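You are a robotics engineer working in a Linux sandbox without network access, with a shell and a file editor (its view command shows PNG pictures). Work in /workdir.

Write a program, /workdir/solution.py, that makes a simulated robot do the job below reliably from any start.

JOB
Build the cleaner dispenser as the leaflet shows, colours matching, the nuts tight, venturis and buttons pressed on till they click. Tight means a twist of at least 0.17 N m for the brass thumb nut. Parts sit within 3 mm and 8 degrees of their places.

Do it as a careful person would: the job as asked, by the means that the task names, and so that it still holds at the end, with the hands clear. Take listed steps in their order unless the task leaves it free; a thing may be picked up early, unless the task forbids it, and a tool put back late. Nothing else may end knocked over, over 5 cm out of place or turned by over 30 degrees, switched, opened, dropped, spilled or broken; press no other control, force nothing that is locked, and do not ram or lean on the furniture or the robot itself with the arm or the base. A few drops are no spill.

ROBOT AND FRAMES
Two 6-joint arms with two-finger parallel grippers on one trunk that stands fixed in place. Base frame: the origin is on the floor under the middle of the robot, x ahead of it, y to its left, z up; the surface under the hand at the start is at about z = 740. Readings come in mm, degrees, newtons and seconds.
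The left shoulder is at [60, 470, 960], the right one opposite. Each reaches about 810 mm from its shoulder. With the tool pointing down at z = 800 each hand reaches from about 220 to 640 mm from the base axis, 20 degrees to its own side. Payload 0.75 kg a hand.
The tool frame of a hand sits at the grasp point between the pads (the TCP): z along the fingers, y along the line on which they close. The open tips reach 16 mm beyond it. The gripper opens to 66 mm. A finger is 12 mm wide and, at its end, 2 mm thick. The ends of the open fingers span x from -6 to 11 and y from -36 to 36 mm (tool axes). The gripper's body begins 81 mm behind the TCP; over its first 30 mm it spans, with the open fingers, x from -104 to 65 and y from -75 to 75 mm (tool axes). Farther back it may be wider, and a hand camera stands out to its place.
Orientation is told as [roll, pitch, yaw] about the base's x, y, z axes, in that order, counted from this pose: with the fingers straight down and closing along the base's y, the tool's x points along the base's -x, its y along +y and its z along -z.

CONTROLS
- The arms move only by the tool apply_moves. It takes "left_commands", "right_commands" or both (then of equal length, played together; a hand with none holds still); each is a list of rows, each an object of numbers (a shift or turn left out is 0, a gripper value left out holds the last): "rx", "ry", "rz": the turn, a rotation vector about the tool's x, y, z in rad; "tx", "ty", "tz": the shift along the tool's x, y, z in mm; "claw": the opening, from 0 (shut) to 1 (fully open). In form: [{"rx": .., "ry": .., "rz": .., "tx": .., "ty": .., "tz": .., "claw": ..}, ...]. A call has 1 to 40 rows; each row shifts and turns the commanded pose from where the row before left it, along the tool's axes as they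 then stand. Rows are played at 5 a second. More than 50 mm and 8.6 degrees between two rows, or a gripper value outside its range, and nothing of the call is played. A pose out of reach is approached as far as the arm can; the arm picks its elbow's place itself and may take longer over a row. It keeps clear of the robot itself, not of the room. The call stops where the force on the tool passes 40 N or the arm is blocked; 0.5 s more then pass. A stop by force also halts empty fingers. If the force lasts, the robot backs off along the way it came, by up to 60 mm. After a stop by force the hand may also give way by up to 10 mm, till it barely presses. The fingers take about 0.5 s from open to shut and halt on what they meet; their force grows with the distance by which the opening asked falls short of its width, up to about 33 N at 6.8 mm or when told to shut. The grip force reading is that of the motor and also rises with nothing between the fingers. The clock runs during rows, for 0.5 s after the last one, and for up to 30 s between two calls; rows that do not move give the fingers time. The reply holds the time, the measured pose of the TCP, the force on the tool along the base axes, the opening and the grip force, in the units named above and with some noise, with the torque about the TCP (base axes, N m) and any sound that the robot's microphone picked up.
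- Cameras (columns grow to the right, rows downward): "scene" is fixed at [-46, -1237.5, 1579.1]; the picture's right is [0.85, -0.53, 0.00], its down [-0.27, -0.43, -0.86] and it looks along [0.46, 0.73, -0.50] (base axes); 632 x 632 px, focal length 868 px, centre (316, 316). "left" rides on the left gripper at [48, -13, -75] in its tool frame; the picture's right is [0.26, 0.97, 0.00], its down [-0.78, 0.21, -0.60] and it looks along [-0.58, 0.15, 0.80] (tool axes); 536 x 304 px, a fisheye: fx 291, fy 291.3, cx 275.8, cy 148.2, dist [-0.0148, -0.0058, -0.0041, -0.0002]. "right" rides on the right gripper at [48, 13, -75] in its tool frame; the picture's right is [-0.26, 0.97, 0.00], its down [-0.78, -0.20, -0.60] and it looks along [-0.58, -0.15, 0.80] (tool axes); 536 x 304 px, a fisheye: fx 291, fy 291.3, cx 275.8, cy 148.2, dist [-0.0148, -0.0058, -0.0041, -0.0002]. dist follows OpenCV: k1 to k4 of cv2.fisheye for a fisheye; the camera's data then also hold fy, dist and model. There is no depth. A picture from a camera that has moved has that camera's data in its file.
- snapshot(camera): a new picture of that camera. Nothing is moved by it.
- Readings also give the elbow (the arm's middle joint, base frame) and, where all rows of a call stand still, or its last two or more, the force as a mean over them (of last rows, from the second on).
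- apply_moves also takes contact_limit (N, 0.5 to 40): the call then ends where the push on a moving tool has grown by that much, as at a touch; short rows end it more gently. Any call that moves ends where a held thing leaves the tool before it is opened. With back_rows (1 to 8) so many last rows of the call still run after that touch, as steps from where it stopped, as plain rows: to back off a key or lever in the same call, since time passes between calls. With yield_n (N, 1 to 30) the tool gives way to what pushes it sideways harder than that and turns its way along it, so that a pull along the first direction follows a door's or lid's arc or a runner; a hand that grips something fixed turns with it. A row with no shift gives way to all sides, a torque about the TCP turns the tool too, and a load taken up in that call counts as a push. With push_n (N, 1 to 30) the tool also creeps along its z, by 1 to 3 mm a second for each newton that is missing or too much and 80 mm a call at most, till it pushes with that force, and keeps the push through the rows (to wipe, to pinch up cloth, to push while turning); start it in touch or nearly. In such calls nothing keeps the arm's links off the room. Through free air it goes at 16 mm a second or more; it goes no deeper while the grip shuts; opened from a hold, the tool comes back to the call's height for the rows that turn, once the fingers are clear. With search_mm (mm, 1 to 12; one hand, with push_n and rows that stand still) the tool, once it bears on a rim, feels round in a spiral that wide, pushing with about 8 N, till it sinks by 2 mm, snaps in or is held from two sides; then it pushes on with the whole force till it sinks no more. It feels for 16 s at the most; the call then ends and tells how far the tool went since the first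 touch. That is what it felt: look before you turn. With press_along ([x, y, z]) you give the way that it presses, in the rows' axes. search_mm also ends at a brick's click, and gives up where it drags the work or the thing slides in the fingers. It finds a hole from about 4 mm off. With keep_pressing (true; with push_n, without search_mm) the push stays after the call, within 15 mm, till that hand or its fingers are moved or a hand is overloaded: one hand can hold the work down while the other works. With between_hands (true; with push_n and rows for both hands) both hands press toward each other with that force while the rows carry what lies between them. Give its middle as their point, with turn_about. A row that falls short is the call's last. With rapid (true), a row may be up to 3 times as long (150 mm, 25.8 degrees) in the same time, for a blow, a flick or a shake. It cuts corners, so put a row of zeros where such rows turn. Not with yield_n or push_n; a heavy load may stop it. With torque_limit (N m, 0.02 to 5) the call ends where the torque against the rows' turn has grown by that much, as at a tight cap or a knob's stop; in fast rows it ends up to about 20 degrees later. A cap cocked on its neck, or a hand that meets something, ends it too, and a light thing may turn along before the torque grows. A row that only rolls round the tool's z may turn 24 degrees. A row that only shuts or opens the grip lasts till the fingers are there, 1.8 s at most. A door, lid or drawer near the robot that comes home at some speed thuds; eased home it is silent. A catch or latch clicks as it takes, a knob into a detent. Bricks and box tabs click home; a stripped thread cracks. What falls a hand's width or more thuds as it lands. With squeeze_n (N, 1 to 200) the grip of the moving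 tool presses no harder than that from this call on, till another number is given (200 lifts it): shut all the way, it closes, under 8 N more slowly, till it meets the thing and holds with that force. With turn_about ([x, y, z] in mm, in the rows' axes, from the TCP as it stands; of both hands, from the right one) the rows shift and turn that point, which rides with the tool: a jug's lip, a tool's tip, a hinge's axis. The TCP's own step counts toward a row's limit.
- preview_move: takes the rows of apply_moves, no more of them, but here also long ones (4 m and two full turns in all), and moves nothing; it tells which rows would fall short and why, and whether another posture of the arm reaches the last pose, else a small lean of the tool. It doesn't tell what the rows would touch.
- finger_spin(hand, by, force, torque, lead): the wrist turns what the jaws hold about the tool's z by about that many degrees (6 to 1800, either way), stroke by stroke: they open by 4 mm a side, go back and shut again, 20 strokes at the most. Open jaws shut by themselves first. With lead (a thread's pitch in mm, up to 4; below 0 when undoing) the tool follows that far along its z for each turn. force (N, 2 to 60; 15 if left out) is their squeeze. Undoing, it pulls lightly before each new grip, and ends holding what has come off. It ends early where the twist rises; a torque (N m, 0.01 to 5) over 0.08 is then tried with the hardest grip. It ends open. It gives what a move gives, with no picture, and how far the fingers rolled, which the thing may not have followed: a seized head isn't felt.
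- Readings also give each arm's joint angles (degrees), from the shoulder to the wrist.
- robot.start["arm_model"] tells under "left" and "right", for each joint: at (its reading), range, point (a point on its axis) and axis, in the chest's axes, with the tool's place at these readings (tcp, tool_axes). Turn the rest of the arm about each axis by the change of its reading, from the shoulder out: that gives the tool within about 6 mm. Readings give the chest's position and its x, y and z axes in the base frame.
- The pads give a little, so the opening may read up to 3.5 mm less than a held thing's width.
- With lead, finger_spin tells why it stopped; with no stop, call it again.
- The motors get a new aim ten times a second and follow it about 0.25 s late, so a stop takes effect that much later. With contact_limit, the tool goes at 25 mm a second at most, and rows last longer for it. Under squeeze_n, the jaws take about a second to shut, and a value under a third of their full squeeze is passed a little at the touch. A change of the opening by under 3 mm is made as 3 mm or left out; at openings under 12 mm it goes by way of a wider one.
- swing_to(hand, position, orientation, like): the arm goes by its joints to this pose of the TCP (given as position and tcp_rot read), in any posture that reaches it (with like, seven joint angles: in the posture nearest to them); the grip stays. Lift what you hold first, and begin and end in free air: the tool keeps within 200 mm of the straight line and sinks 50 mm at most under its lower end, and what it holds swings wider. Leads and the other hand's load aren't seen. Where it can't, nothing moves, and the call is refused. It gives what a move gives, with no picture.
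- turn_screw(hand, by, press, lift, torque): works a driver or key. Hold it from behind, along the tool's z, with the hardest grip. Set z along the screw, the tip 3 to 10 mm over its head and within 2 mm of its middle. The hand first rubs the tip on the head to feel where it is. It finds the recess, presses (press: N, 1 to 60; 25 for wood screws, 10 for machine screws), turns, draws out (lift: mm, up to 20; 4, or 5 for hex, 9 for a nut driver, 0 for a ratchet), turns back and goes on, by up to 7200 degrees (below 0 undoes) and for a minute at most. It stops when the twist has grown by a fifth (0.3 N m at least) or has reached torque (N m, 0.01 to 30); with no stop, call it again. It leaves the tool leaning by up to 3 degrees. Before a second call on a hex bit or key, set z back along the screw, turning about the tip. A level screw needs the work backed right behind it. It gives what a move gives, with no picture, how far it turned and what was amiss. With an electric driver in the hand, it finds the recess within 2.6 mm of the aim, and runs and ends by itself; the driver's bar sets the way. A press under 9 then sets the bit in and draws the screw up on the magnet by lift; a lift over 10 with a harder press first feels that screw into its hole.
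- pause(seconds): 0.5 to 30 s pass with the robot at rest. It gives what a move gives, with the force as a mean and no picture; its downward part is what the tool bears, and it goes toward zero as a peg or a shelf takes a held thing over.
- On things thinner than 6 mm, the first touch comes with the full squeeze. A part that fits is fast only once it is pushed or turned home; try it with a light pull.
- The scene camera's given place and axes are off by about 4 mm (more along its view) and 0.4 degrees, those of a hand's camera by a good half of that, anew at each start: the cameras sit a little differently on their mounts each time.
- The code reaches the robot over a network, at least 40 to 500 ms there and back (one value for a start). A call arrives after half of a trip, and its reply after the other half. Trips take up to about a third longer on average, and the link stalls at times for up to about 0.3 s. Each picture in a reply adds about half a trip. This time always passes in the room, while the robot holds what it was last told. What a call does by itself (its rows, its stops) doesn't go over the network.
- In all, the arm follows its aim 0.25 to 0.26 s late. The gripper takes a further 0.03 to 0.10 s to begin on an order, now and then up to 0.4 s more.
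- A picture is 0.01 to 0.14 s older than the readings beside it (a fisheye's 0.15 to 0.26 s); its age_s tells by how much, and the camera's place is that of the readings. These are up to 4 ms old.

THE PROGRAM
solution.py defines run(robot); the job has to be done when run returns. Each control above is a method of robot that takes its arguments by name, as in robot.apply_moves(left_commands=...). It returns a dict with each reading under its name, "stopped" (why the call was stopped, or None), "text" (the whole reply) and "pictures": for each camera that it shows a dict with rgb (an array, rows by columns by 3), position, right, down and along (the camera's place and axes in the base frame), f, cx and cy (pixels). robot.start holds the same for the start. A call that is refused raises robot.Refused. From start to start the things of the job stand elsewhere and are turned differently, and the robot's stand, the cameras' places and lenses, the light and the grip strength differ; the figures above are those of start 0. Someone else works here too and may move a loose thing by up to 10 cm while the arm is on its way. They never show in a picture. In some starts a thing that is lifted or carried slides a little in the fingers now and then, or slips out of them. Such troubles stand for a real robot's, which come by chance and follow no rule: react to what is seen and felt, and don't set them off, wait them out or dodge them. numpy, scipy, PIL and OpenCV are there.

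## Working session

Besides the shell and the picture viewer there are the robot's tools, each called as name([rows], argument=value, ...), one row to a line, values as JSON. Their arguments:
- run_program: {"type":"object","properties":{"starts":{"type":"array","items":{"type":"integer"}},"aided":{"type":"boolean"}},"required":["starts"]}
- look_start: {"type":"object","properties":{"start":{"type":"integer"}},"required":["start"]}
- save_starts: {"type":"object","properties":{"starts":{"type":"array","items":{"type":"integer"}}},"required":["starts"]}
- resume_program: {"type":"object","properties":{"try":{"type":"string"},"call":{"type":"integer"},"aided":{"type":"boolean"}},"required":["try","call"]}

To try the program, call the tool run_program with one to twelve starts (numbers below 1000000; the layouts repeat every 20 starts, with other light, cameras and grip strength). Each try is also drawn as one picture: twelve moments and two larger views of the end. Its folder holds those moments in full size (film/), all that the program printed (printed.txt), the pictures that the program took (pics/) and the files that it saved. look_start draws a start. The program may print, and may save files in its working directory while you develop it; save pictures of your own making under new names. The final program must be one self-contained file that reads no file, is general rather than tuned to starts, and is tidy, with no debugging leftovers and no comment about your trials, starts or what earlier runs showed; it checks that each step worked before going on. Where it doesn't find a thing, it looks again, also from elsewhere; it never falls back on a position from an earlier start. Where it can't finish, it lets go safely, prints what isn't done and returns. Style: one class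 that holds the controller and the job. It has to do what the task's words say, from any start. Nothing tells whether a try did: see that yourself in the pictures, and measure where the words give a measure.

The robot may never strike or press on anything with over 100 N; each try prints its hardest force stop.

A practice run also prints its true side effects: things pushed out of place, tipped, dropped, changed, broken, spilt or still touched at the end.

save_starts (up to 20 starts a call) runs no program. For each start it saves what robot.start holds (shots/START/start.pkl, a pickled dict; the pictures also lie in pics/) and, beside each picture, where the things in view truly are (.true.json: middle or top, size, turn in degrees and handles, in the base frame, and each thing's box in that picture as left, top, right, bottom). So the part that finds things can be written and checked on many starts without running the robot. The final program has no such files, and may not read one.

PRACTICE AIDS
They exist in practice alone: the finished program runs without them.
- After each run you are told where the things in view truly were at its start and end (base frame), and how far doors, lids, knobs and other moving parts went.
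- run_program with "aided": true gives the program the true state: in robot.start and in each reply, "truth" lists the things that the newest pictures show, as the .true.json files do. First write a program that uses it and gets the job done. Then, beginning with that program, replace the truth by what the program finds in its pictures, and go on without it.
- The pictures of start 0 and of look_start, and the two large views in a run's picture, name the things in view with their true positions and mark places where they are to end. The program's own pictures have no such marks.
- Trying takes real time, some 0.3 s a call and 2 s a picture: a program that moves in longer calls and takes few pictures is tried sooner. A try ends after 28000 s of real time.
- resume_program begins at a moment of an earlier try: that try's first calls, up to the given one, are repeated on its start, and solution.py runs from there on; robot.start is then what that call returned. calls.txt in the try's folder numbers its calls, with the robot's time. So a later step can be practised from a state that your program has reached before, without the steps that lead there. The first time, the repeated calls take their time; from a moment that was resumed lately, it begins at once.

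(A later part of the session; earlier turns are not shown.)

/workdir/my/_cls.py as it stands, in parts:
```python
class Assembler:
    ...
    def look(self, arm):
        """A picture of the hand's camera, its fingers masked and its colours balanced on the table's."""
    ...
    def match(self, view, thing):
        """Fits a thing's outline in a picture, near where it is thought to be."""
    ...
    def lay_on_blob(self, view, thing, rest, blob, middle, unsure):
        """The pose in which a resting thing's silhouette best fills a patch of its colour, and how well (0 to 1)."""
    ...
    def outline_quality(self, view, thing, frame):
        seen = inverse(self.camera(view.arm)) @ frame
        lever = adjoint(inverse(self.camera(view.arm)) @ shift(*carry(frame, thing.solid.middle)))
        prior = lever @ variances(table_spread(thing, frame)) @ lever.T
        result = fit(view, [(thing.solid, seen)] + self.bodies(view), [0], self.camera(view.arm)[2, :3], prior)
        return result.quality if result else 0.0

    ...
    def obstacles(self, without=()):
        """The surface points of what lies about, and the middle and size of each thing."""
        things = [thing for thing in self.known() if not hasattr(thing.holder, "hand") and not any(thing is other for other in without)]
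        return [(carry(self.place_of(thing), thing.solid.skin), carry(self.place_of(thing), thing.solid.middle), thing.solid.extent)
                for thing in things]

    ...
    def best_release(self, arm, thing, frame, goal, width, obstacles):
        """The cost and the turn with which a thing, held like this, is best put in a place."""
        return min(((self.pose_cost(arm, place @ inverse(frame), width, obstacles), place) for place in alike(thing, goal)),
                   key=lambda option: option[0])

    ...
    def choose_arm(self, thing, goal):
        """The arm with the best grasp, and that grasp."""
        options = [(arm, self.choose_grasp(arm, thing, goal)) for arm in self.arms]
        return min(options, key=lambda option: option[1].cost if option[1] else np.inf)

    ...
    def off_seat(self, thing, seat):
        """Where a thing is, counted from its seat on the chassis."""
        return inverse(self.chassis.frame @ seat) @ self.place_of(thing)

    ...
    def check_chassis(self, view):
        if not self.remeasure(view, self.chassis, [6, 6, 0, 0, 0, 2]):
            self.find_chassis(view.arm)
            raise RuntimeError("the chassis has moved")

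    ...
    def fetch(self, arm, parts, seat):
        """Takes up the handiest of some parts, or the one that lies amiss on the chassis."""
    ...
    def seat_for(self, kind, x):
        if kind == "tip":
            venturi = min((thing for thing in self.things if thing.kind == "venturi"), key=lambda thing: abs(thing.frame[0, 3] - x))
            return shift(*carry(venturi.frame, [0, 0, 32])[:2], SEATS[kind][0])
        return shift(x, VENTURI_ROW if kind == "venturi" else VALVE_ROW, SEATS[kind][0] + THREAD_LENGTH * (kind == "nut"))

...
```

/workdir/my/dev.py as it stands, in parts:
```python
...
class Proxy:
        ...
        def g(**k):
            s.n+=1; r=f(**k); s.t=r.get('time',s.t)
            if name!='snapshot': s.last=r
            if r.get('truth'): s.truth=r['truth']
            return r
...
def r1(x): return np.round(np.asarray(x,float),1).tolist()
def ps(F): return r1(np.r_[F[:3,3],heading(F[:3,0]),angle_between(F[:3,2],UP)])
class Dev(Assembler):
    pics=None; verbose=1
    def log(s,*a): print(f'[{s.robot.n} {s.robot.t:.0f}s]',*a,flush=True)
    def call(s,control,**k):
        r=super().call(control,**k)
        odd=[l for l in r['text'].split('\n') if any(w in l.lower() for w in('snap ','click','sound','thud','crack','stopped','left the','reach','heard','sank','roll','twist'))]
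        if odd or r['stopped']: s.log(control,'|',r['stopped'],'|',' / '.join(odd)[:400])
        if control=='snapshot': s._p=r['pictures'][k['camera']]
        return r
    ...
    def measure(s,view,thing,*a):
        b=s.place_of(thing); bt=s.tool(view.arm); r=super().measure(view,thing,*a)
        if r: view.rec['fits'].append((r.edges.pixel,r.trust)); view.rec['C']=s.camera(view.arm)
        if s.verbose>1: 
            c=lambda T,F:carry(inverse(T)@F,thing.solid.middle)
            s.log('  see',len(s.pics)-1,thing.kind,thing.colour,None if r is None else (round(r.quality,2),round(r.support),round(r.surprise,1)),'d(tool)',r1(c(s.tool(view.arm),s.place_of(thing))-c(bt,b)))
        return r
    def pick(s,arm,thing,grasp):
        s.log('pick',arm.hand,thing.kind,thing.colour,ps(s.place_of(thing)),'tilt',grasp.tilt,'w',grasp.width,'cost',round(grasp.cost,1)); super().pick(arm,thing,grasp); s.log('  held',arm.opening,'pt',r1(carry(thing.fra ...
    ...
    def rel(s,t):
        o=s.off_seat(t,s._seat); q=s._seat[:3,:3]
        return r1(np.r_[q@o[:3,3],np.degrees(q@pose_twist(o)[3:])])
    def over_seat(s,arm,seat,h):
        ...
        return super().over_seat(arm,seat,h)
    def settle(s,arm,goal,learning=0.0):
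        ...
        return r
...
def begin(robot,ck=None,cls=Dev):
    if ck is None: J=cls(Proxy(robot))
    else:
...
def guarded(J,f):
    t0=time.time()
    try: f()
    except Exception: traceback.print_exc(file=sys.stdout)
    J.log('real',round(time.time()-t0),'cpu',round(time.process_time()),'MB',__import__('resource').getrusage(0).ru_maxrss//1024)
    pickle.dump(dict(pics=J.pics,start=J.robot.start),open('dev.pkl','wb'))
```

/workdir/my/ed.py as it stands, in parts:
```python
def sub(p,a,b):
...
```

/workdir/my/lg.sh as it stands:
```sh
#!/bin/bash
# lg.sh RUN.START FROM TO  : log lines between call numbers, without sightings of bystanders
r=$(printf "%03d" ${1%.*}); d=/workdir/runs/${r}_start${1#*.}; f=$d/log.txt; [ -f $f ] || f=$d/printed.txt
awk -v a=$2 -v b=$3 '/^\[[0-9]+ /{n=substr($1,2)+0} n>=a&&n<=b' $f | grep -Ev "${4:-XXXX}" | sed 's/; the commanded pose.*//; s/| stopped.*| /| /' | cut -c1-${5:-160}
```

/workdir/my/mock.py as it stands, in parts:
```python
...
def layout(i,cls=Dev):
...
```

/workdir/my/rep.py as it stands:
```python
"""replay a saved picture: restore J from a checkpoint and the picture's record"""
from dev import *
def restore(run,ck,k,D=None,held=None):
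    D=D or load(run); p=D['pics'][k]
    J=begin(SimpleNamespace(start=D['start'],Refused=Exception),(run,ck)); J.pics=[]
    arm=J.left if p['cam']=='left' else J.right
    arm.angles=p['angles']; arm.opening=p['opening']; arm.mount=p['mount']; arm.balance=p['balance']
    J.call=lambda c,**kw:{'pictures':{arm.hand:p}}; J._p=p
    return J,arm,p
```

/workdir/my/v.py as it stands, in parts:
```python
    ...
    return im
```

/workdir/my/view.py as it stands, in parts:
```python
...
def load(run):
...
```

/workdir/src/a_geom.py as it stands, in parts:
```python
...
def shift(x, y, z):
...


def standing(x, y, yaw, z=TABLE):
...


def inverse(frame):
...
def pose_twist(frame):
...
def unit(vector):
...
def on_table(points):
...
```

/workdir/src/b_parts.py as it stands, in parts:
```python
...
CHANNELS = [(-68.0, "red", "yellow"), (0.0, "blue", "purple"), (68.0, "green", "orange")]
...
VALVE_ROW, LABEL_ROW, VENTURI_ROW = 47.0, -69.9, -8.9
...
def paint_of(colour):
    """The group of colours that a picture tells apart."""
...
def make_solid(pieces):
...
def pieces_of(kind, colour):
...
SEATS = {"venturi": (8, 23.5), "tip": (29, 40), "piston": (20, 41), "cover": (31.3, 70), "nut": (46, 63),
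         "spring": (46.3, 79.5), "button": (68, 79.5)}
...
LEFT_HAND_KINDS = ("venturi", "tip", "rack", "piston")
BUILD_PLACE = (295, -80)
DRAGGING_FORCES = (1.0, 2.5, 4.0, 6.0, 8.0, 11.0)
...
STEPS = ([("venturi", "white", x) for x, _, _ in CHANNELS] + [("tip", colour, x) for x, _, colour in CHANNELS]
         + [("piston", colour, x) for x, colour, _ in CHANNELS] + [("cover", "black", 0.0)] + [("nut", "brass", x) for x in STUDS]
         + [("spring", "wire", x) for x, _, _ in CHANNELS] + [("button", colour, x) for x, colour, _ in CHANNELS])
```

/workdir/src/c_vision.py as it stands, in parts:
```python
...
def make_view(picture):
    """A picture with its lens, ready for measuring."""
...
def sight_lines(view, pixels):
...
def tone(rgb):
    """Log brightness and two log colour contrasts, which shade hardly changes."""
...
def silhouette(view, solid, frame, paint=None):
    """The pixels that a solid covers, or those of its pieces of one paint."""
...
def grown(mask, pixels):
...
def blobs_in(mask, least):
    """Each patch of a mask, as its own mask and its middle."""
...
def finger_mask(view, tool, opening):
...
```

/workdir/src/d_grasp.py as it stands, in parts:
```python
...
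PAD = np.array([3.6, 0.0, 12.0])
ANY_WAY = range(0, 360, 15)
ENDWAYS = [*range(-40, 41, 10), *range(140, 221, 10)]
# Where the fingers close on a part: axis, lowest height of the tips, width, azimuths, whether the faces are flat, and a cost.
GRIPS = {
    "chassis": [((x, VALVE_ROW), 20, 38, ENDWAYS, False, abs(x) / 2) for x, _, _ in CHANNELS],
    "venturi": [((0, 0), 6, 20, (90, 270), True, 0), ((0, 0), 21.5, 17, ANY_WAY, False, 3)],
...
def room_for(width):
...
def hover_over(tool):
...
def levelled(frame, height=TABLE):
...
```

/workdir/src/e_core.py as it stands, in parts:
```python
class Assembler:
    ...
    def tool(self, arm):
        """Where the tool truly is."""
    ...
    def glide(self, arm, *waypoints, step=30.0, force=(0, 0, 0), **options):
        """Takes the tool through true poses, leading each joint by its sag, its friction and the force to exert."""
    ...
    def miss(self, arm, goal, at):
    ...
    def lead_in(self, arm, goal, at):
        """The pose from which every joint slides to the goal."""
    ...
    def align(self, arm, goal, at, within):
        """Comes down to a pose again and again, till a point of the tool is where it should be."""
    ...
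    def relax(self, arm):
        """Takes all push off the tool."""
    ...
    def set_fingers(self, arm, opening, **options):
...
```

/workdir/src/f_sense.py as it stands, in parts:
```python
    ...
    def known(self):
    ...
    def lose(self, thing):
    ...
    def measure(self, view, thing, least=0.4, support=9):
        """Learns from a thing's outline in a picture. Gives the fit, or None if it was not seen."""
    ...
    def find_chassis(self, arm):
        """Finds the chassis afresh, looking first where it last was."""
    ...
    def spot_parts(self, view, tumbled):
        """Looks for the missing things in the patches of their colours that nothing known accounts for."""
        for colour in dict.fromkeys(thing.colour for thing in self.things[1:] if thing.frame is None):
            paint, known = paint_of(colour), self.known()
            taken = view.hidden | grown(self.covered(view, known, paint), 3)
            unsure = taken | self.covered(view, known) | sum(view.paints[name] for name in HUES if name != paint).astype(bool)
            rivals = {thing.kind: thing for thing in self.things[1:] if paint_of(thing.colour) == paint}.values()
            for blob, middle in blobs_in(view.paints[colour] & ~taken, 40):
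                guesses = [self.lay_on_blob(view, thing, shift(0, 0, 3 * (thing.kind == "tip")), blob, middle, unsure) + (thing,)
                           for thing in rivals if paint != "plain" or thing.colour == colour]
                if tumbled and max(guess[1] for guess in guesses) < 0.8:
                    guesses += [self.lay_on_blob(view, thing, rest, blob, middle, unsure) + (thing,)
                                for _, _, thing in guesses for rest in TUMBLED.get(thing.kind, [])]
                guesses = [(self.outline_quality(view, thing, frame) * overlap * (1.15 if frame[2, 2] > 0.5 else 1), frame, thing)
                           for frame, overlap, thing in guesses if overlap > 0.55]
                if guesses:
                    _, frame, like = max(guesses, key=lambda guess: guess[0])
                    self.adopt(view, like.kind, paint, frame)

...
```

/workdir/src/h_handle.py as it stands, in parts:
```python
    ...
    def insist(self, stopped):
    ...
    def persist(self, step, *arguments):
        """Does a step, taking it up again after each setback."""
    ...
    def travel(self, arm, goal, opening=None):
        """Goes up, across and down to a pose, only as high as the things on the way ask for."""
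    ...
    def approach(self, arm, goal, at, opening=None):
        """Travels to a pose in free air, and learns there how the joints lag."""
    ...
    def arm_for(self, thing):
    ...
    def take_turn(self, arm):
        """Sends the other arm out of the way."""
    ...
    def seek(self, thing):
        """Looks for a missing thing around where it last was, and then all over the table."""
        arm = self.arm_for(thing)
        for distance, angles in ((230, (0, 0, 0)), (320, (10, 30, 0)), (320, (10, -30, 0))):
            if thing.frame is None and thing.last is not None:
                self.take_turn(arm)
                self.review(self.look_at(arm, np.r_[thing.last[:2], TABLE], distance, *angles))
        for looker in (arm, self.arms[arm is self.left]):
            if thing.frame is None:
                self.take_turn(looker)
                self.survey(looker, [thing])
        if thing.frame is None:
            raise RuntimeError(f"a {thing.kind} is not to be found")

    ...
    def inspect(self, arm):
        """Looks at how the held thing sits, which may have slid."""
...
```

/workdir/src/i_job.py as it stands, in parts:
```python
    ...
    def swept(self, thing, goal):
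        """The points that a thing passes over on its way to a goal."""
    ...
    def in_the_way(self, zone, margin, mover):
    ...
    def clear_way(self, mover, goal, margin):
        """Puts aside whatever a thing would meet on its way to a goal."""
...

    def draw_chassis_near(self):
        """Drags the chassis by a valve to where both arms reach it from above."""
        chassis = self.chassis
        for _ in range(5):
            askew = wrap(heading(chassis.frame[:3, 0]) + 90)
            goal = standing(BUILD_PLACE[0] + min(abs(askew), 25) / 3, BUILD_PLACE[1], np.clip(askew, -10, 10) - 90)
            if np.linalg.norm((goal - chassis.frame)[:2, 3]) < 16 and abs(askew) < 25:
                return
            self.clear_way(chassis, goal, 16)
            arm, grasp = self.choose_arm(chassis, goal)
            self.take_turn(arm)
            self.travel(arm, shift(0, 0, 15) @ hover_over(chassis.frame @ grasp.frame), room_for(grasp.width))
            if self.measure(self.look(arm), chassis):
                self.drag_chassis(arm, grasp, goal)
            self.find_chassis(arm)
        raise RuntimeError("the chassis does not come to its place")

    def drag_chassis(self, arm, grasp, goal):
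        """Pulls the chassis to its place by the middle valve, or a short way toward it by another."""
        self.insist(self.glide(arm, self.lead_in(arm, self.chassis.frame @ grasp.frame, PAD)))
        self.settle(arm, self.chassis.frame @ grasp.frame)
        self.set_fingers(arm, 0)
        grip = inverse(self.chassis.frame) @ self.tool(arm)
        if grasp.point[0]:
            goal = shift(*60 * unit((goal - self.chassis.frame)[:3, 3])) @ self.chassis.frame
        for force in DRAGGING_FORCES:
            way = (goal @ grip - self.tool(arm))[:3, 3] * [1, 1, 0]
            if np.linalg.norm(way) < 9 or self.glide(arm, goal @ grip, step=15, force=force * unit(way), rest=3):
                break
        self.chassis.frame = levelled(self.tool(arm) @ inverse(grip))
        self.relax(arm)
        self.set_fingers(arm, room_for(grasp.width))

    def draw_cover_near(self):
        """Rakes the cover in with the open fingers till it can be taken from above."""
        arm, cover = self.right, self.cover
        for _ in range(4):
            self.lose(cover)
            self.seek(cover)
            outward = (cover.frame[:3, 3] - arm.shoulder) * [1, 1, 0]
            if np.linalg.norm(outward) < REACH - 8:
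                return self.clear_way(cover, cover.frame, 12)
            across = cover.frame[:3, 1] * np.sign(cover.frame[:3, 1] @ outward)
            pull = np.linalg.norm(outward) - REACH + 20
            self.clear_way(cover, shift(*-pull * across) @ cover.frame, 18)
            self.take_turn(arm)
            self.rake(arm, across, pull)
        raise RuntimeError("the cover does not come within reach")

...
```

View /workdir/my/a.png

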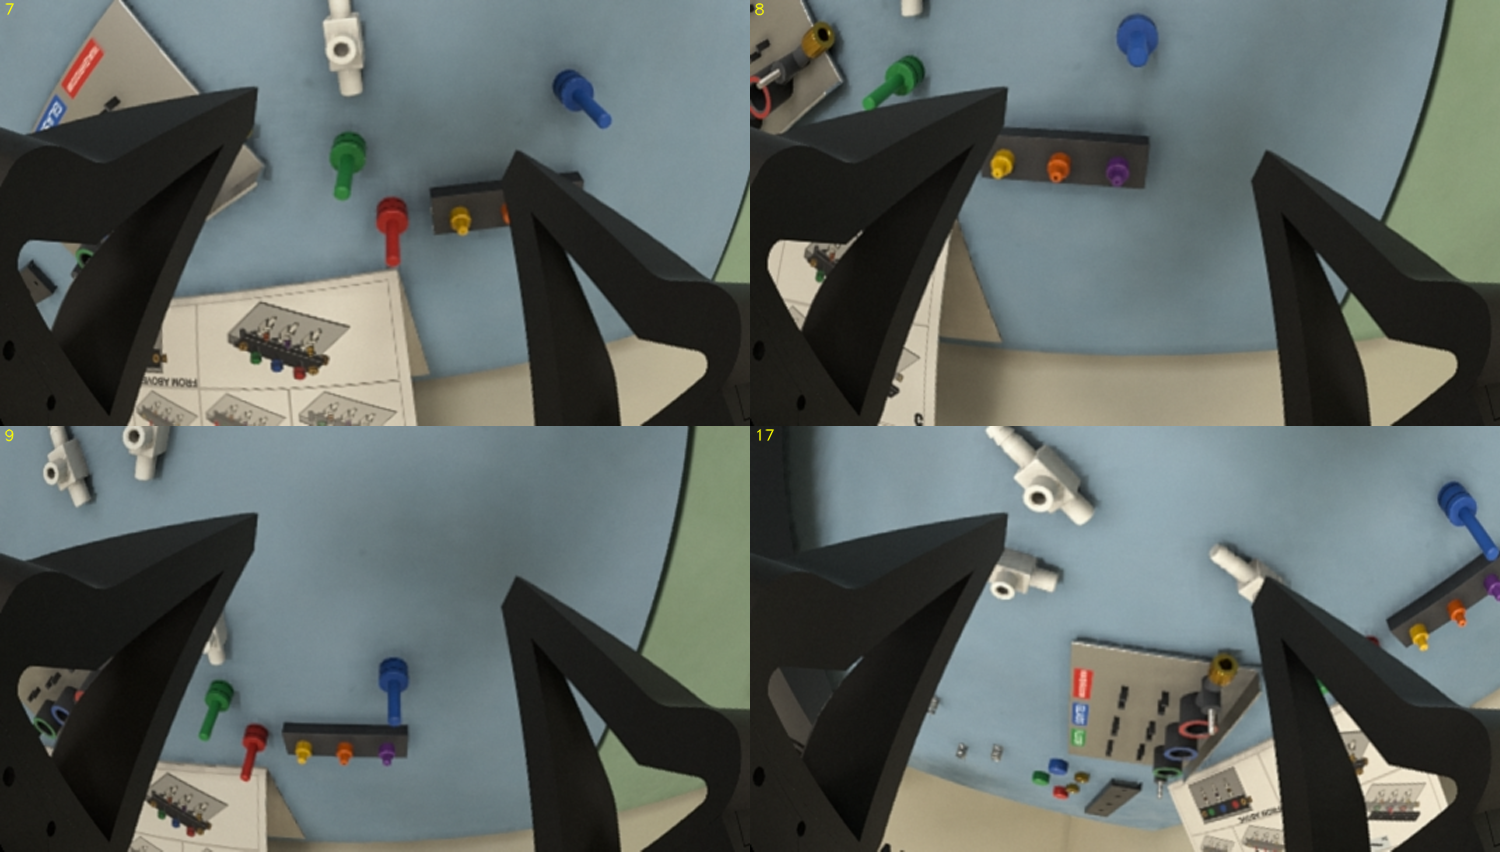

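```bash
cd /workdir/my; ls -la ../runs/04[12]*/dev.pkl; cat > t41.py <<'EOF'
from v import *
np.set_printoptions(precision=2)
for run in ('42.2','42.3','42.5','42.7','42.8'):
    try: D=load(run)
    except Exception as e: print(run,e); continue
    acc={}
    for p in D['pics'][6:60]:
        v=make_view(p); v.hidden=finger_mask(v,inverse(p['mount']),p['opening']); T=tone(v.rgb)-p['balance']; W=inverse(p['C'])
        things=list(p['things'])
        if run=='42.3': things=[t for t in things if t[:2]!=('piston','blue')]+[('piston','blue',standing(583,345,0))]
        tot=np.zeros(v.hidden.shape,np.uint8)
        ms=[(k,c,silhouette(v,make_solid(pieces_of(k,c)),W@F)) for k,c,F in things]
        for k,c,m in ms: tot+=m
        for k,c,m in ms:
            if k in('chassis',): continue
            m=(cv2.erode(m,np.ones((3,3),np.uint8))>0)&~v.hidden&(tot==1)
            if m.sum()>40: acc.setdefault((p['cam'],c),[]).append(T[m])
        px=np.mgrid[8:528:6,8:296:6].reshape(2,-1).T; L=sight_lines(v,px)@p['C'][:3,:3].T; G=p['C'][:3,3]+L*(p['C'][2,3]-740)/np.maximum(-L[:,2:],1e-3)
        ok=on_table(G)&(G[:,0]<700)&~(grown(tot>0,8)|v.hidden)[px[:,1],px[:,0]]
        acc.setdefault((p['cam'],'table'),[]).append(T[px[ok,1],px[ok,0]])
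    for key in sorted(acc):
        if key[1] not in('blue','table','purple','green'): continue
        a=np.vstack(acc[key]); st=np.hypot(a[:,1]-.02,a[:,2]-.02)
        print(run,key,len(a),'med',np.median(a,0),'strength pct',np.percentile(st,[5,25,50,75,95,99]))
EOF
python3 t41.py
```

```text
-rw-r--r-- 1 agent agent 26755377 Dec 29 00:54 ../runs/042_start2/dev.pkl
-rw-r--r-- 1 agent agent 32289116 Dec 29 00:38 ../runs/042_start3/dev.pkl
-rw-r--r-- 1 agent agent 28519490 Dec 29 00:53 ../runs/042_start5/dev.pkl
-rw-r--r-- 1 agent agent 33226969 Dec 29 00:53 ../runs/042_start7/dev.pkl
-rw-r--r-- 1 agent agent 30737607 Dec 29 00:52 ../runs/042_start8/dev.pkl
42.2 ('left', 'blue') 7995 med [ 4.26 -0.68 -0.03] strength pct [0.46 0.62 0.7  0.78 0.83 0.88]
42.2 ('left', 'green') 12246 med [ 4.11 -0.21  0.51] strength pct [0.38 0.48 0.53 0.59 0.64 0.7 ]
42.2 ('left', 'purple') 1399 med [ 4.21 -0.16 -0.45] strength pct [0.06 0.39 0.5  0.56 0.59 0.62]
42.2 ('left', 'table') 28059 med [ 4.95 -0.16  0.03] strength pct [0.16 0.18 0.18 0.19 0.2  0.2 ]
42.2 ('right', 'blue') 5256 med [ 4.42 -0.63 -0.04] strength pct [0.49 0.56 0.66 0.7  0.77 0.8 ]
42.2 ('right', 'green') 17248 med [ 4.4  -0.15  0.54] strength pct [0.39 0.5  0.55 0.57 0.58 0.61]
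42.2 ('right', 'table') 18834 med [ 4.94 -0.16  0.03] strength pct [0.16 0.18 0.18 0.19 0.2  0.52]
42.3 ('left', 'blue') 5559 med [ 4.56 -0.51 -0.01] strength pct [0.18 0.19 0.53 0.69 0.79 0.84]
42.3 ('left', 'green') 9657 med [ 4.18 -0.21  0.51] strength pct [0.35 0.48 0.54 0.58 0.65 0.69]
42.3 ('left', 'purple') 42 med [ 4.42 -0.18 -0.42] strength pct [0.24 0.38 0.48 0.53 0.55 0.56]
42.3 ('left', 'table') 37667 med [ 4.95 -0.16  0.03] strength pct [0.15 0.18 0.18 0.19 0.19 0.2 ]
42.3 ('right', 'blue') 189 med [ 4.94 -0.16  0.02] strength pct [0.08 0.17 0.18 0.25 0.51 0.57]
42.3 ('right', 'green') 5628 med [ 4.24 -0.19  0.51] strength pct [0.3  0.47 0.53 0.56 0.61 0.64]
42.3 ('right', 'table') 21691 med [ 4.95 -0.16  0.03] strength pct [0.17 0.18 0.18 0.19 0.2  0.37]
42.5 ('left', 'blue') 7347 med [ 4.38 -0.66 -0.04] strength pct [0.49 0.63 0.68 0.74 0.81 0.88]
42.5 ('left', 'green') 12039 med [ 4.16 -0.19  0.51] strength pct [0.34 0.46 0.53 0.58 0.63 0.68]
42.5 ('left', 'table') 27669 med [ 4.95 -0.16  0.03] strength pct [0.16 0.18 0.18 0.19 0.2  0.21]
42.5 ('right', 'blue') 15772 med [ 4.43 -0.64 -0.04] strength pct [0.49 0.62 0.66 0.69 0.72 0.77]
42.5 ('right', 'green') 4388 med [ 4.29 -0.17  0.51] strength pct [0.33 0.47 0.52 0.54 0.58 0.61]
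42.5 ('right', 'table') 25009 med [ 4.94 -0.16  0.03] strength pct [0.16 0.18 0.18 0.19 0.2  0.29]
42.7 ('left', 'blue') 8767 med [ 4.21 -0.68 -0.03] strength pct [0.47 0.64 0.7  0.76 0.85 0.94]
42.7 ('left', 'green') 11469 med [ 4.09 -0.22  0.5 ] strength pct [0.34 0.46 0.54 0.59 0.63 0.68]
42.7 ('left', 'purple') 130 med [ 4.45 -0.13 -0.37] strength pct [0.37 0.39 0.41 0.45 0.51 0.56]
42.7 ('left', 'table') 31148 med [ 4.95 -0.16  0.03] strength pct [0.17 0.18 0.18 0.19 0.2  0.2 ]
42.7 ('right', 'blue') 6177 med [ 4.55 -0.65 -0.04] strength pct [0.47 0.63 0.67 0.7  0.77 0.8 ]
42.7 ('right', 'green') 3600 med [ 4.32 -0.17  0.51] strength pct [0.31 0.48 0.54 0.56 0.59 0.62]
42.7 ('right', 'table') 13515 med [ 4.95 -0.16  0.03] strength pct [0.17 0.18 0.18 0.19 0.2  0.57]
42.8 ('left', 'green') 1488 med [ 4.26 -0.19  0.51] strength pct [0.3  0.48 0.53 0.56 0.63 0.69]
42.8 ('left', 'table') 3929 med [ 4.95 -0.16  0.03] strength pct [0.16 0.18 0.18 0.19 0.2  0.59]
42.8 ('right', 'blue') 27230 med [ 4.53 -0.68 -0.03] strength pct [0.52 0.65 0.7  0.73 0.78 0.81]
42.8 ('right', 'green') 22738 med [ 4.35 -0.17  0.52] strength pct [0.37 0.5  0.54 0.57 0.61 0.63]
42.8 ('right', 'table') 53792 med [ 4.95 -0.16  0.03] strength pct [0.16 0.18 0.18 0.19 0.2  0.21]
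```

```bash
cd /workdir/my; grep -E "button blue|piston blue" ../runs/042_start3/printed.txt | head -8; cat > t42.py <<'EOF'
from rep import *
D=load('42.3')
for k in (7,8,9,17):
    p=D['pics'][k]; print(k,[(a,b,ps(F)) for a,b,F in p['things'] if b=='blue'])
    J,arm,p=restore('42.3','get_ready',k,D)
    J.camera=lambda arm:p['C']
    v=J.look(arm)
    for blob,mid in blobs_in(v.paints['blue']&~v.hidden,40):
        for t in J.things:
            if t.colour=='blue':
                F,o=J.lay_on_blob(v,t,np.eye(4),blob,mid,v.hidden)
                print('   ',r1(mid),blob.sum(),t.kind,round(o,2),F is not None and (ps(F),round(J.outline_quality(v,t,F),2)))
EOF
python3 t42.py
```

```text
[20 51s]   see 6 button blue (0.84, 15, 1.3) d(tool) [1.9, -3.0, 0.2]
[22 56s]   see 7 button blue (0.41, 16, 5.7) d(tool) [1.3, -0.0, -0.5]
[24 60s]   see 8 button blue (0.44, 17, 4.3) d(tool) [0.6, -0.9, 0.1]
[26 65s]   see 9 button blue (0.41, 16, 5.4) d(tool) [-0.4, -0.5, -0.2]
[28 69s]   see 10 button blue None d(tool) [0.0, 0.0, 0.0]
[30 73s]   see 11 button blue None d(tool) [0.0, 0.0, 0.0]
[32 78s]   see 12 button blue None d(tool) [0.0, 0.0, 0.0]
[34 82s]   see 13 button blue (0.46, 16, 1.9) d(tool) [-0.3, -0.3, -0.0]
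7 [('button', 'blue', [583.6, 350.0, 740.0, -0.0, 0.0])]
    [414.7, 69.6] 807 piston 0.89 ([578.0, 353.0, 740.0, 0.0, 0.0], 0.79)
    [414.7, 69.6] 807 button 0.62 ([581.2, 355.2, 740.0, 0.0, 0.0], 0.77)
8 [('button', 'blue', [581.8, 350.5, 740.0, 0.0, 0.0])]
    [277.3, 28.6] 789 piston 0.93 ([579.6, 352.7, 740.0, 0.0, 0.0], 0.46)
    [277.3, 28.6] 789 button 0.71 ([581.7, 352.9, 740.0, 0.0, 0.0], 0.7)
9 [('button', 'blue', [581.8, 350.4, 740.0, 0.0, 0.0])]
    [281.8, 186.8] 655 piston 0.9 ([580.3, 352.5, 740.0, 0.0, 0.0], 0.83)
    [281.8, 186.8] 655 button 0.57 ([584.0, 351.5, 740.0, 0.0, 0.0], 0.45)
17 [('button', 'blue', [581.7, 350.1, 740.2, -0.0, 0.0])]
    [512.1, 65.1] 902 piston 0.92 ([581.6, 353.1, 740.0, 0.0, 0.0], 0.83)
    [512.1, 65.1] 902 button 0.55 ([585.4, 353.1, 740.0, 0.0, 0.0], 0.81)
    [220.4, 243.7] 112 piston 0.49 ([547.0, -249.4, 740.0, 0.0, 0.0], 0.4)
    [220.4, 243.7] 112 button 0.73 ([551.3, -264.1, 740.0, 0.0, 0.0], 0.86)
```

```bash
cd /workdir/my; cat > st.py <<'EOF'
import sys,re,glob,os
# per part: grasp tilt/width, number of descents (inspections), seconds
for pat in sys.argv[1:]:
  for d in sorted(glob.glob(f'/workdir/runs/{int(pat):03d}_start*'),key=lambda d:int(d.split('start')[1])):
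    f=d+'/log.txt' if os.path.exists(d+'/log.txt') else d+'/printed.txt'
    out=[]; cur=None
    for l in open(f):
        m=re.match(r'\[(\d+) (\d+)s\] STEP install_(\w+?)_',l)
        if m: cur=dict(k=m[3][:3],t=int(m[2]),n=0,g='',sb=0); continue
        if not cur: continue
        m=re.search(r'pick \w+ (\w+).*tilt (\d+) w ([\d.]+)',l)
        if m and m[1][:3]==cur['k']: cur['g']=m[2]+('n' if m[3]=='17' else ''); cur['n']=0; cur['held']=1
        if 'leaving' in l: cur['held']=0
        if cur.get('held') and re.search(r'see \d+ chassis',l): cur['n']+=1
        if l.startswith('setback'): cur['sb']+=1
        m=re.match(r'\[(\d+) (\d+)s\] (CK install|STEP retire)',l)
        if m: out.append(f"{cur['k']}{cur['g']}"+(f"x{cur['n']}" if cur['n']!=1 else '')+'!'*cur['sb']); cur=None
    print(d.split('/')[-1],' '.join(out))
EOF
python3 st.py 41 42; ../my/lg.sh 42.8 440 600 "settle miss [^r]*$|see .* chassis" | head -50
```

```text
041_start0 ven0x2 ven8n ven24nx2 tip32 tip24 tip28 pis28 pis12 pis28 cov0 nut0 nut4 spr0 spr0x8!!!!!!!!
041_start1 ven0 ven4 ven20n tip20 tip16 tip20x2 pis0 pis12 pis28 cov0 nut0x3 nut12 spr0 spr0x9!!!!!!!!
042_start2 ven0x2 ven16x3 ven24n tip32 tip20 tip24 pis16 pis12 pis28 cov0x2! nut0x2 nut0 spr0 spr0 spr0 but0 but0 but0
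042_start3 ven0 ven8nx9!! ven24nx3 tip16 tip12 tip24 pis20 pisx0!!!!!!!!
042_start5 ven0 ven4x2 ven20n tip24 tip20 tip24 pis4 pis8 pis24 cov0x4!!! nut0 nut0 spr0 spr0 spr0 but0 but0 but0
042_start6 ven0 ven8n ven24n tip28 tip20 tip24x2 pis0 pis8 pis32 cov0x3!! nut0 nut8x3!!!!!!!!
042_start7 ven0 ven12x3 ven24nx7 tip36 tip20 tip28 pis12 pis12 pis36 cov0 nut0 nut0 spr0 spr0 spr0 but0 but0 but0
042_start8 ven0x3 ven4x3 ven16nx37!!!!!!!!
[442 684s]     settle miss [-1.7, -0.9, 1.1] rel [1.6, -2.1, 19.6, 1.6, -1.9, -0.2]
[445 687s]     settle miss [-1.6, -0.3, 0.7] rel [1.0, -2.2, 19.2, 1.7, -1.9, -0.1]
[448 690s]     settle miss [-1.5, -0.7, 0.9] rel [1.2, -2.1, 19.4, 1.4, -1.6, -0.1]
[451 693s]     settle miss [-1.5, -0.4, 0.6] rel [1.1, -2.1, 19.1, 1.7, -2.0, -0.1]
[453 695s]     settle miss [-2.0, -2.6, 10.0] rel [3.4, -1.5, 19.5, 1.3, -1.3, 0.0]
[455 696s]   see 83 venturi white (0.57, 61, 2.1) d(tool) [-0.0, 0.1, 0.0]
[458 700s]     settle miss [-3.0, -1.2, 0.5] rel [2.3, -1.5, 19.0, 1.4, -1.7, -0.4]
[461 703s]     settle miss [-2.9, -0.7, 0.3] rel [1.8, -1.5, 18.8, 1.7, -1.8, -0.3]
[464 706s]     settle miss [-2.6, -0.8, 0.2] rel [1.8, -1.2, 18.7, 1.6, -1.7, -0.0]
[467 709s]     settle miss [-2.7, -0.3, 0.4] rel [1.4, -1.4, 18.9, 1.7, -1.7, -0.1]
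[470 712s]     settle miss [-2.9, -1.1, 0.4] rel [2.3, -1.3, 18.9, 1.6, -1.8, -0.4]
[473 714s]     settle miss [-2.5, -0.5, 0.1] rel [1.5, -1.1, 18.6, 1.7, -1.7, 0.2]
[475 716s]     settle miss [-2.5, -3.0, 9.6] rel [3.8, -0.1, 19.1, 0.9, -1.0, -0.2]
[477 718s]   see 84 venturi white (0.57, 60, 0.6) d(tool) [0.1, -0.0, -0.2]
[480 722s]     settle miss [-0.9, -0.4, 0.4] rel [2.0, -0.7, 18.9, 1.6, -1.6, -0.4]
[483 725s]     settle miss [-0.7, -0.4, 0.2] rel [2.0, -0.6, 18.7, 1.6, -1.9, 0.2]
[486 728s]     settle miss [-0.5, -0.6, 0.2] rel [2.1, -0.3, 18.7, 1.6, -1.9, 0.0]
[488 730s]     settle miss [-0.5, -1.2, 9.5] rel [2.6, 0.1, 19.0, 1.1, -0.9, -0.1]
[490 732s]   see 85 venturi white (0.56, 64, 0.6) d(tool) [0.1, 0.0, -0.2]
[493 736s]     settle miss [-0.6, -0.4, 1.0] rel [-0.8, -0.3, 19.5, 1.9, -1.6, -0.2]
[496 738s]     settle miss [-0.6, -0.2, 0.9] rel [-0.8, -0.5, 19.4, 1.5, -1.8, -0.0]
[499 741s]     settle miss [0.2, -0.0, 0.9] rel [-1.4, 0.2, 19.4, 1.6, -1.7, 0.1]
[501 743s]     settle miss [-0.6, -3.4, 9.8] rel [2.3, 1.2, 19.2, 1.5, -1.5, -0.4]
[503 745s]   see 86 venturi white (0.56, 62, 0.8) d(tool) [0.0, -0.0, -0.1]
[506 749s]     settle miss [1.8, 0.3, 0.5] rel [-0.9, -0.1, 19.0, 1.9, -1.9, 0.1]
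[509 752s]     settle miss [2.2, 0.4, 0.4] rel [-1.3, 0.1, 18.9, 1.8, -1.6, -0.0]
[512 754s]     settle miss [2.6, 1.6, 0.6] rel [-2.6, 0.0, 19.1, 1.8, -1.6, 0.0]
[515 757s]     settle miss [2.3, 0.4, 0.6] rel [-1.3, 0.3, 19.1, 1.8, -1.8, 0.3]
[518 760s]     settle miss [2.4, -0.1, 0.3] rel [-0.9, 0.6, 18.8, 1.9, -1.8, 0.0]
[521 763s]     settle miss [2.3, 0.3, 0.6] rel [-1.2, 0.3, 19.1, 1.8, -1.7, 0.4]
[523 765s]     settle miss [1.1, -2.9, 9.3] rel [2.4, 0.8, 18.7, 1.7, -1.4, -0.1]
[525 767s]   see 87 venturi white (0.63, 64, 0.5) d(tool) [1.5, -0.2, -2.5]
[528 771s]     settle miss [-4.6, -2.0, 0.5] rel [3.7, -1.7, 19.0, 1.6, -1.8, -0.4]
[531 774s]     settle miss [-3.4, -0.1, 0.3] rel [1.4, -1.5, 18.8, 1.3, -1.5, 0.2]
[534 776s]     settle miss [-3.4, -0.5, 0.2] rel [1.8, -1.2, 18.7, 1.6, -1.7, -0.3]
[537 779s]     settle miss [-2.9, -0.8, 0.2] rel [1.9, -0.6, 18.7, 1.7, -1.8, -0.1]
[540 782s]     settle miss [-2.1, -0.6, 0.3] rel [1.4, -0.0, 18.9, 1.6, -1.7, -0.3]
[543 785s]     settle miss [-1.8, -0.9, 0.4] rel [1.5, 0.5, 18.8, 1.8, -1.8, -0.3]
[545 787s]     settle miss [-2.0, -5.6, 9.6] rel [6.2, 2.4, 19.0, 1.4, -1.7, -0.3]
setback: the venturi does not enter its place
[546 789s] RECOVER [('left', 14.8, 'venturi'), ('right', 65.9, None)] pic 88
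[551 796s]     settle miss [13.9, 3.1, 4.2] rel [-8.6, 11.6, 28.7, 2.9, -2.1, 1.0]
[552 796s]   see 88 venturi white (0.56, 67, 3.1) d(tool) [0.1, -0.1, -0.1]
[555 801s]     settle miss [5.4, 2.8, 6.2] rel [-4.7, 4.0, 24.7, 1.7, -1.4, 0.4]
[558 804s]     settle miss [5.8, 2.2, 6.4] rel [-4.3, 4.7, 24.9, 2.0, -1.6, 0.6]
[561 807s]     settle miss [6.0, 1.2, 6.2] rel [-3.3, 5.3, 24.6, 2.0, -1.9, 0.4]
[564 810s]     settle miss [5.7, -0.1, 6.7] rel [-2.0, 5.4, 25.1, 2.0, -1.9, 0.6]
[567 812s]     settle miss [5.8, -0.8, 6.4] rel [-1.2, 6.0, 24.8, 2.4, -2.3, 0.6]
[570 815s]     settle miss [5.4, -1.8, 6.7] rel [-0.1, 6.1, 25.1, 2.6, -2.5, 0.1]
[571 816s] swing_to | stopped (left hand): the force on the tool passed its limit at 40 N (the readings are from after the stop)
```

```bash
cd /workdir; cat > /tmp/e4.py <<'EOF'
import sys; sys.path.insert(0,'/workdir/my')
from ed import sub
sub('src/b_parts.py','BUILD_PLACE = (295, -80)','BUILD_PLACE = (288, -12)')
sub('src/d_grasp.py','''    "chassis": [((x, VALVE_ROW), 20, 38, ENDWAYS, False, abs(x) / 2) for x, _, _ in CHANNELS],''','''    "chassis": [((0, -28.7), 12.5, 19.4, (90, 270), True, 0)],''')
sub('src/d_grasp.py','ENDWAYS = [*range(-40, 41, 10), *range(140, 221, 10)]\n','')
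s=open('/workdir/src/i_job.py').read()
a=s.index('    def draw_chassis_near'); b=s.index('    def draw_cover_near')
s=s[:a]+'''    def draw_chassis_near(self):
        """Drags the chassis to where both arms reach it from above."""
        chassis, goal = self.chassis, standing(*BUILD_PLACE, -90)
        for attempt in range(4):
            off = pose_twist(inverse(goal) @ chassis.frame)
            if np.linalg.norm(off * [1, 0.7, 0, 0, 0, 35]) < 10 + 4 * attempt:
                return
            self.clear_way(chassis, goal, 16)
            arm, grasp = self.choose_arm(chassis, goal)
            self.take_turn(arm)
            self.travel(arm, shift(0, 0, 15) @ hover_over(chassis.frame @ grasp.frame), room_for(grasp.width))
            if self.measure(self.look(arm), chassis):
                self.drag_chassis(arm, grasp, goal)
            self.find_chassis(arm)
        raise RuntimeError("the chassis does not come to its place")

    def drag_chassis(self, arm, grasp, goal):
        self.insist(self.glide(arm, self.lead_in(arm, self.chassis.frame @ grasp.frame, PAD)))
        self.settle(arm, self.chassis.frame @ grasp.frame)
        self.set_fingers(arm, 0)
        grip = inverse(self.chassis.frame) @ self.tool(arm)
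        for force in DRAGGING_FORCES:
            way = (goal @ grip - self.tool(arm))[:3, 3] * [1, 1, 0]
            if self.glide(arm, goal @ grip, step=15, force=force * unit(way), rest=3):
                break
            if np.linalg.norm(self.miss(arm, goal @ grip, PAD)[:2]) < 6:
                break
        self.chassis.frame = levelled(self.tool(arm) @ inverse(grip))
        self.relax(arm)
        self.set_fingers(arm, room_for(grasp.width))

'''+s[b:]
open('/workdir/src/i_job.py','w').write(s)
sub('src/f_sense.py','''            for blob, middle in blobs_in(view.paints[colour] & ~taken, 40):
''','''            brink = grown(np.pad(view.hidden[1:-1, 1:-1], 1, constant_values=True), 2)
            for blob, middle in blobs_in(view.paints[colour] & ~taken, 40):
                if paint != "plain" and len(rivals) > 1 and (blob & brink).any():
                    continue
''')
sub('src/h_handle.py','''        if thing.frame is None:
            raise RuntimeError(f"a {thing.kind} is not to be found")''','''        if thing.frame is None:
            for other in self.known():
                if other.holder is None and paint_of(other.colour) == paint_of(thing.colour) != "plain":
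                    self.lose(other)
            raise RuntimeError(f"a {thing.kind} is not to be found")''')
# quiet dev harness: the log goes to a file
sub('my/dev.py',"    def log(s,*a): print(f'[{s.robot.n} {s.robot.t:.0f}s]',*a,flush=True)","    def log(s,*a): print(f'[{s.robot.n} {s.robot.t:.0f}s]',*a,flush=True)")
sub('my/dev.py','''    t0=time.time()
    try: f()''','''    t0=time.time(); out=sys.stdout; sys.stdout=open('log.txt','w')
    try: f()''')
sub('my/dev.py',"    pickle.dump(dict(pics=J.pics","    sys.stdout.close(); sys.stdout=out; L=open('log.txt').read().split('\\n'); print(sum(l.startswith('setback') for l in L),'setbacks;',*[l[:90] for l in L if l.startswith(('Stopped','The disp','Traceback'))])\n    pickle.dump(dict(pics=J.pics")
sub('my/dev.py',"        if s.verbose>1: \n","        if s.verbose>1 and not(s._surveying and getattr(s,'_adopting',0)==0): \n")
sub('my/dev.py',"    def pick(s,arm,thing,grasp):","""    _surveying=False
    def survey(s,*a):
        s._surveying=True
        try: super().survey(*a)
        finally: s._surveying=False; s.log('  surveyed to pic',len(s.pics),'missing',[t.kind+' '+t.colour for t in s.things if t.frame is None])
    def adopt(s,*a):
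        s._adopting=1
        try: super().adopt(*a)
        finally: s._adopting=0
    def pick(s,arm,thing,grasp):""")
EOF
python3 /tmp/e4.py
cat > solution.py <<'EOF'
import sys; sys.path.insert(0,'/workdir/my')
from dev import *
def run(robot):
    J=begin(robot); J.verbose=2
    def height(arm,seat): return J.off_seat(arm.held,seat)[2,3]
    def builtin(arm,seat,aside):
        down=(J.tool(arm)[:3,:3].T@-UP).tolist()
        r=J.call('apply_moves',**{arm.hand+'_commands':[{'tx':0.0}]*3},push_n=8,search_mm=4,press_along=down)
        J.log('   TEXT',r['text'].split('\n')[0][:300],'||',[l for l in r['text'].split('\n') if 'search' in l or 'felt' in l]); arm.aim=arm.angles
    def own(arm,seat,aside):
        h=height(arm,seat)
        for a in (2,3.5,5):
            pts=[(0,a),(0,-a),(0,0)] if arm.held.kind=='venturi' else [(a*np.cos(t),a*np.sin(t)) for t in np.radians(range(0,361,60))]+[(0,0)]
            J.glide(arm,*[J.over_seat(arm,shift(*np.add(aside,p),0)@seat,h-5) for p in pts],step=2.0 if len(pts)<4 else 6)
            J.log('     wiped',a,J.rel(arm.held))
            if height(arm,seat)<h-2.5: break
    def trials(kind,colour,x,offs,top):
        parts=[t for t in J.things if (t.kind,t.colour)==(kind,colour) and not t.fitted]; arm=J.arm_for(parts[0]); seat=J.seat_for(kind,x)
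        J.persist(lambda: J.fetch(arm,parts,seat)); thing=arm.held
        entry=SEATS[kind][1]-seat[2,3]
        seat=inverse(J.chassis.frame)@J.best_release(arm,thing,thing.frame,J.chassis.frame@seat,arm.grasp.width,J.obstacles())[1]
        J.approach(arm,J.over_seat(arm,seat,entry+9),thing.frame[:3,3])
        for k,aside in enumerate(offs):
            J.check_chassis(J.inspect(arm)); trial=shift(*aside,0)@seat if kind=='venturi' else seat
            J.align(arm,J.over_seat(arm,trial,entry+3),thing.frame[:3,3],0.7)
            trial=shift(*aside,0)@seat; t0=J.robot.t; res=[]; method=(builtin,own)[(k+int(J.robot.start['left_position'][0]))%2]
            for _ in range(8):
                h=height(arm,seat)
                if h<top: break
                J.settle(arm,J.over_seat(arm,trial if h<entry or kind=='venturi' else seat,max(h-9,-1.5)))
                if height(arm,seat)>max(h-9,-1.5)+3.2 and height(arm,seat)>top:
                    h=height(arm,seat); method(arm,seat,aside); res.append((r1(h),r1(height(arm,seat))))
                    if height(arm,seat)>h-2: break
            J.log('TRIAL',kind,arm.grasp.tilt,arm.grasp.width,aside,method.__name__,res,'end',J.rel(thing),'t',round(J.robot.t-t0))
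            J.relax(arm); J.glide(arm,J.over_seat(arm,seat,min(entry-4,height(arm,seat)+20)),J.over_seat(arm,seat,entry+9),step=8)
        J.persist(J.install,kind,colour,x)
    def f():
        J.persist(J.get_ready); J.persist(J.draw_chassis_near)
        for arm in J.arms: J.persist(J.calibrate,arm,CALIBRATION_VIEWS[1:3])
        trials('venturi','white',68.,[(0,1.5),(0,1.5),(0,-1.5),(0,-1.5),(.7,2.3),(.7,2.3)],11)
        for st in STEPS[6:9]: J.persist(J.install,*st)
        trials('cover','black',0.,[(0,0),(0,0),(0,2.5),(0,2.5),(-2.5,-1),(-2.5,-1)],2)
    guarded(J,f)
EOF
cd my; python3 - <<'EOF'
from mock import *
for i in range(20):
    J=layout(i); arm,g=J.choose_arm(J.chassis,standing(*BUILD_PLACE,-90))
    print(i,ps(J.chassis.frame),arm.hand,g and (g.tilt,round(g.cost,1)),[t.kind for t in J.in_the_way(J.swept(J.chassis,standing(*BUILD_PLACE,-90)),16,J.chassis)])
EOF
```

```text
Traceback (most recent call last):
  File "<stdin>", line 3, in <module>
  File "/workdir/my/mock.py", line 7, in layout
    for t in truth(i):
             ~~~~~^^^
  File "/workdir/my/truth.py", line 5, in truth
    for t in json.load(open(f'shots/{i}/pics/000_{c}.true.json'))['things']:
                       ~~~~^^^^^^^^^^^^^^^^^^^^^^^^^^^^^^^^^^^^^
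FileNotFoundError: [Errno 2] No such file or directory: 'shots/0/pics/000_scene.true.json'
```

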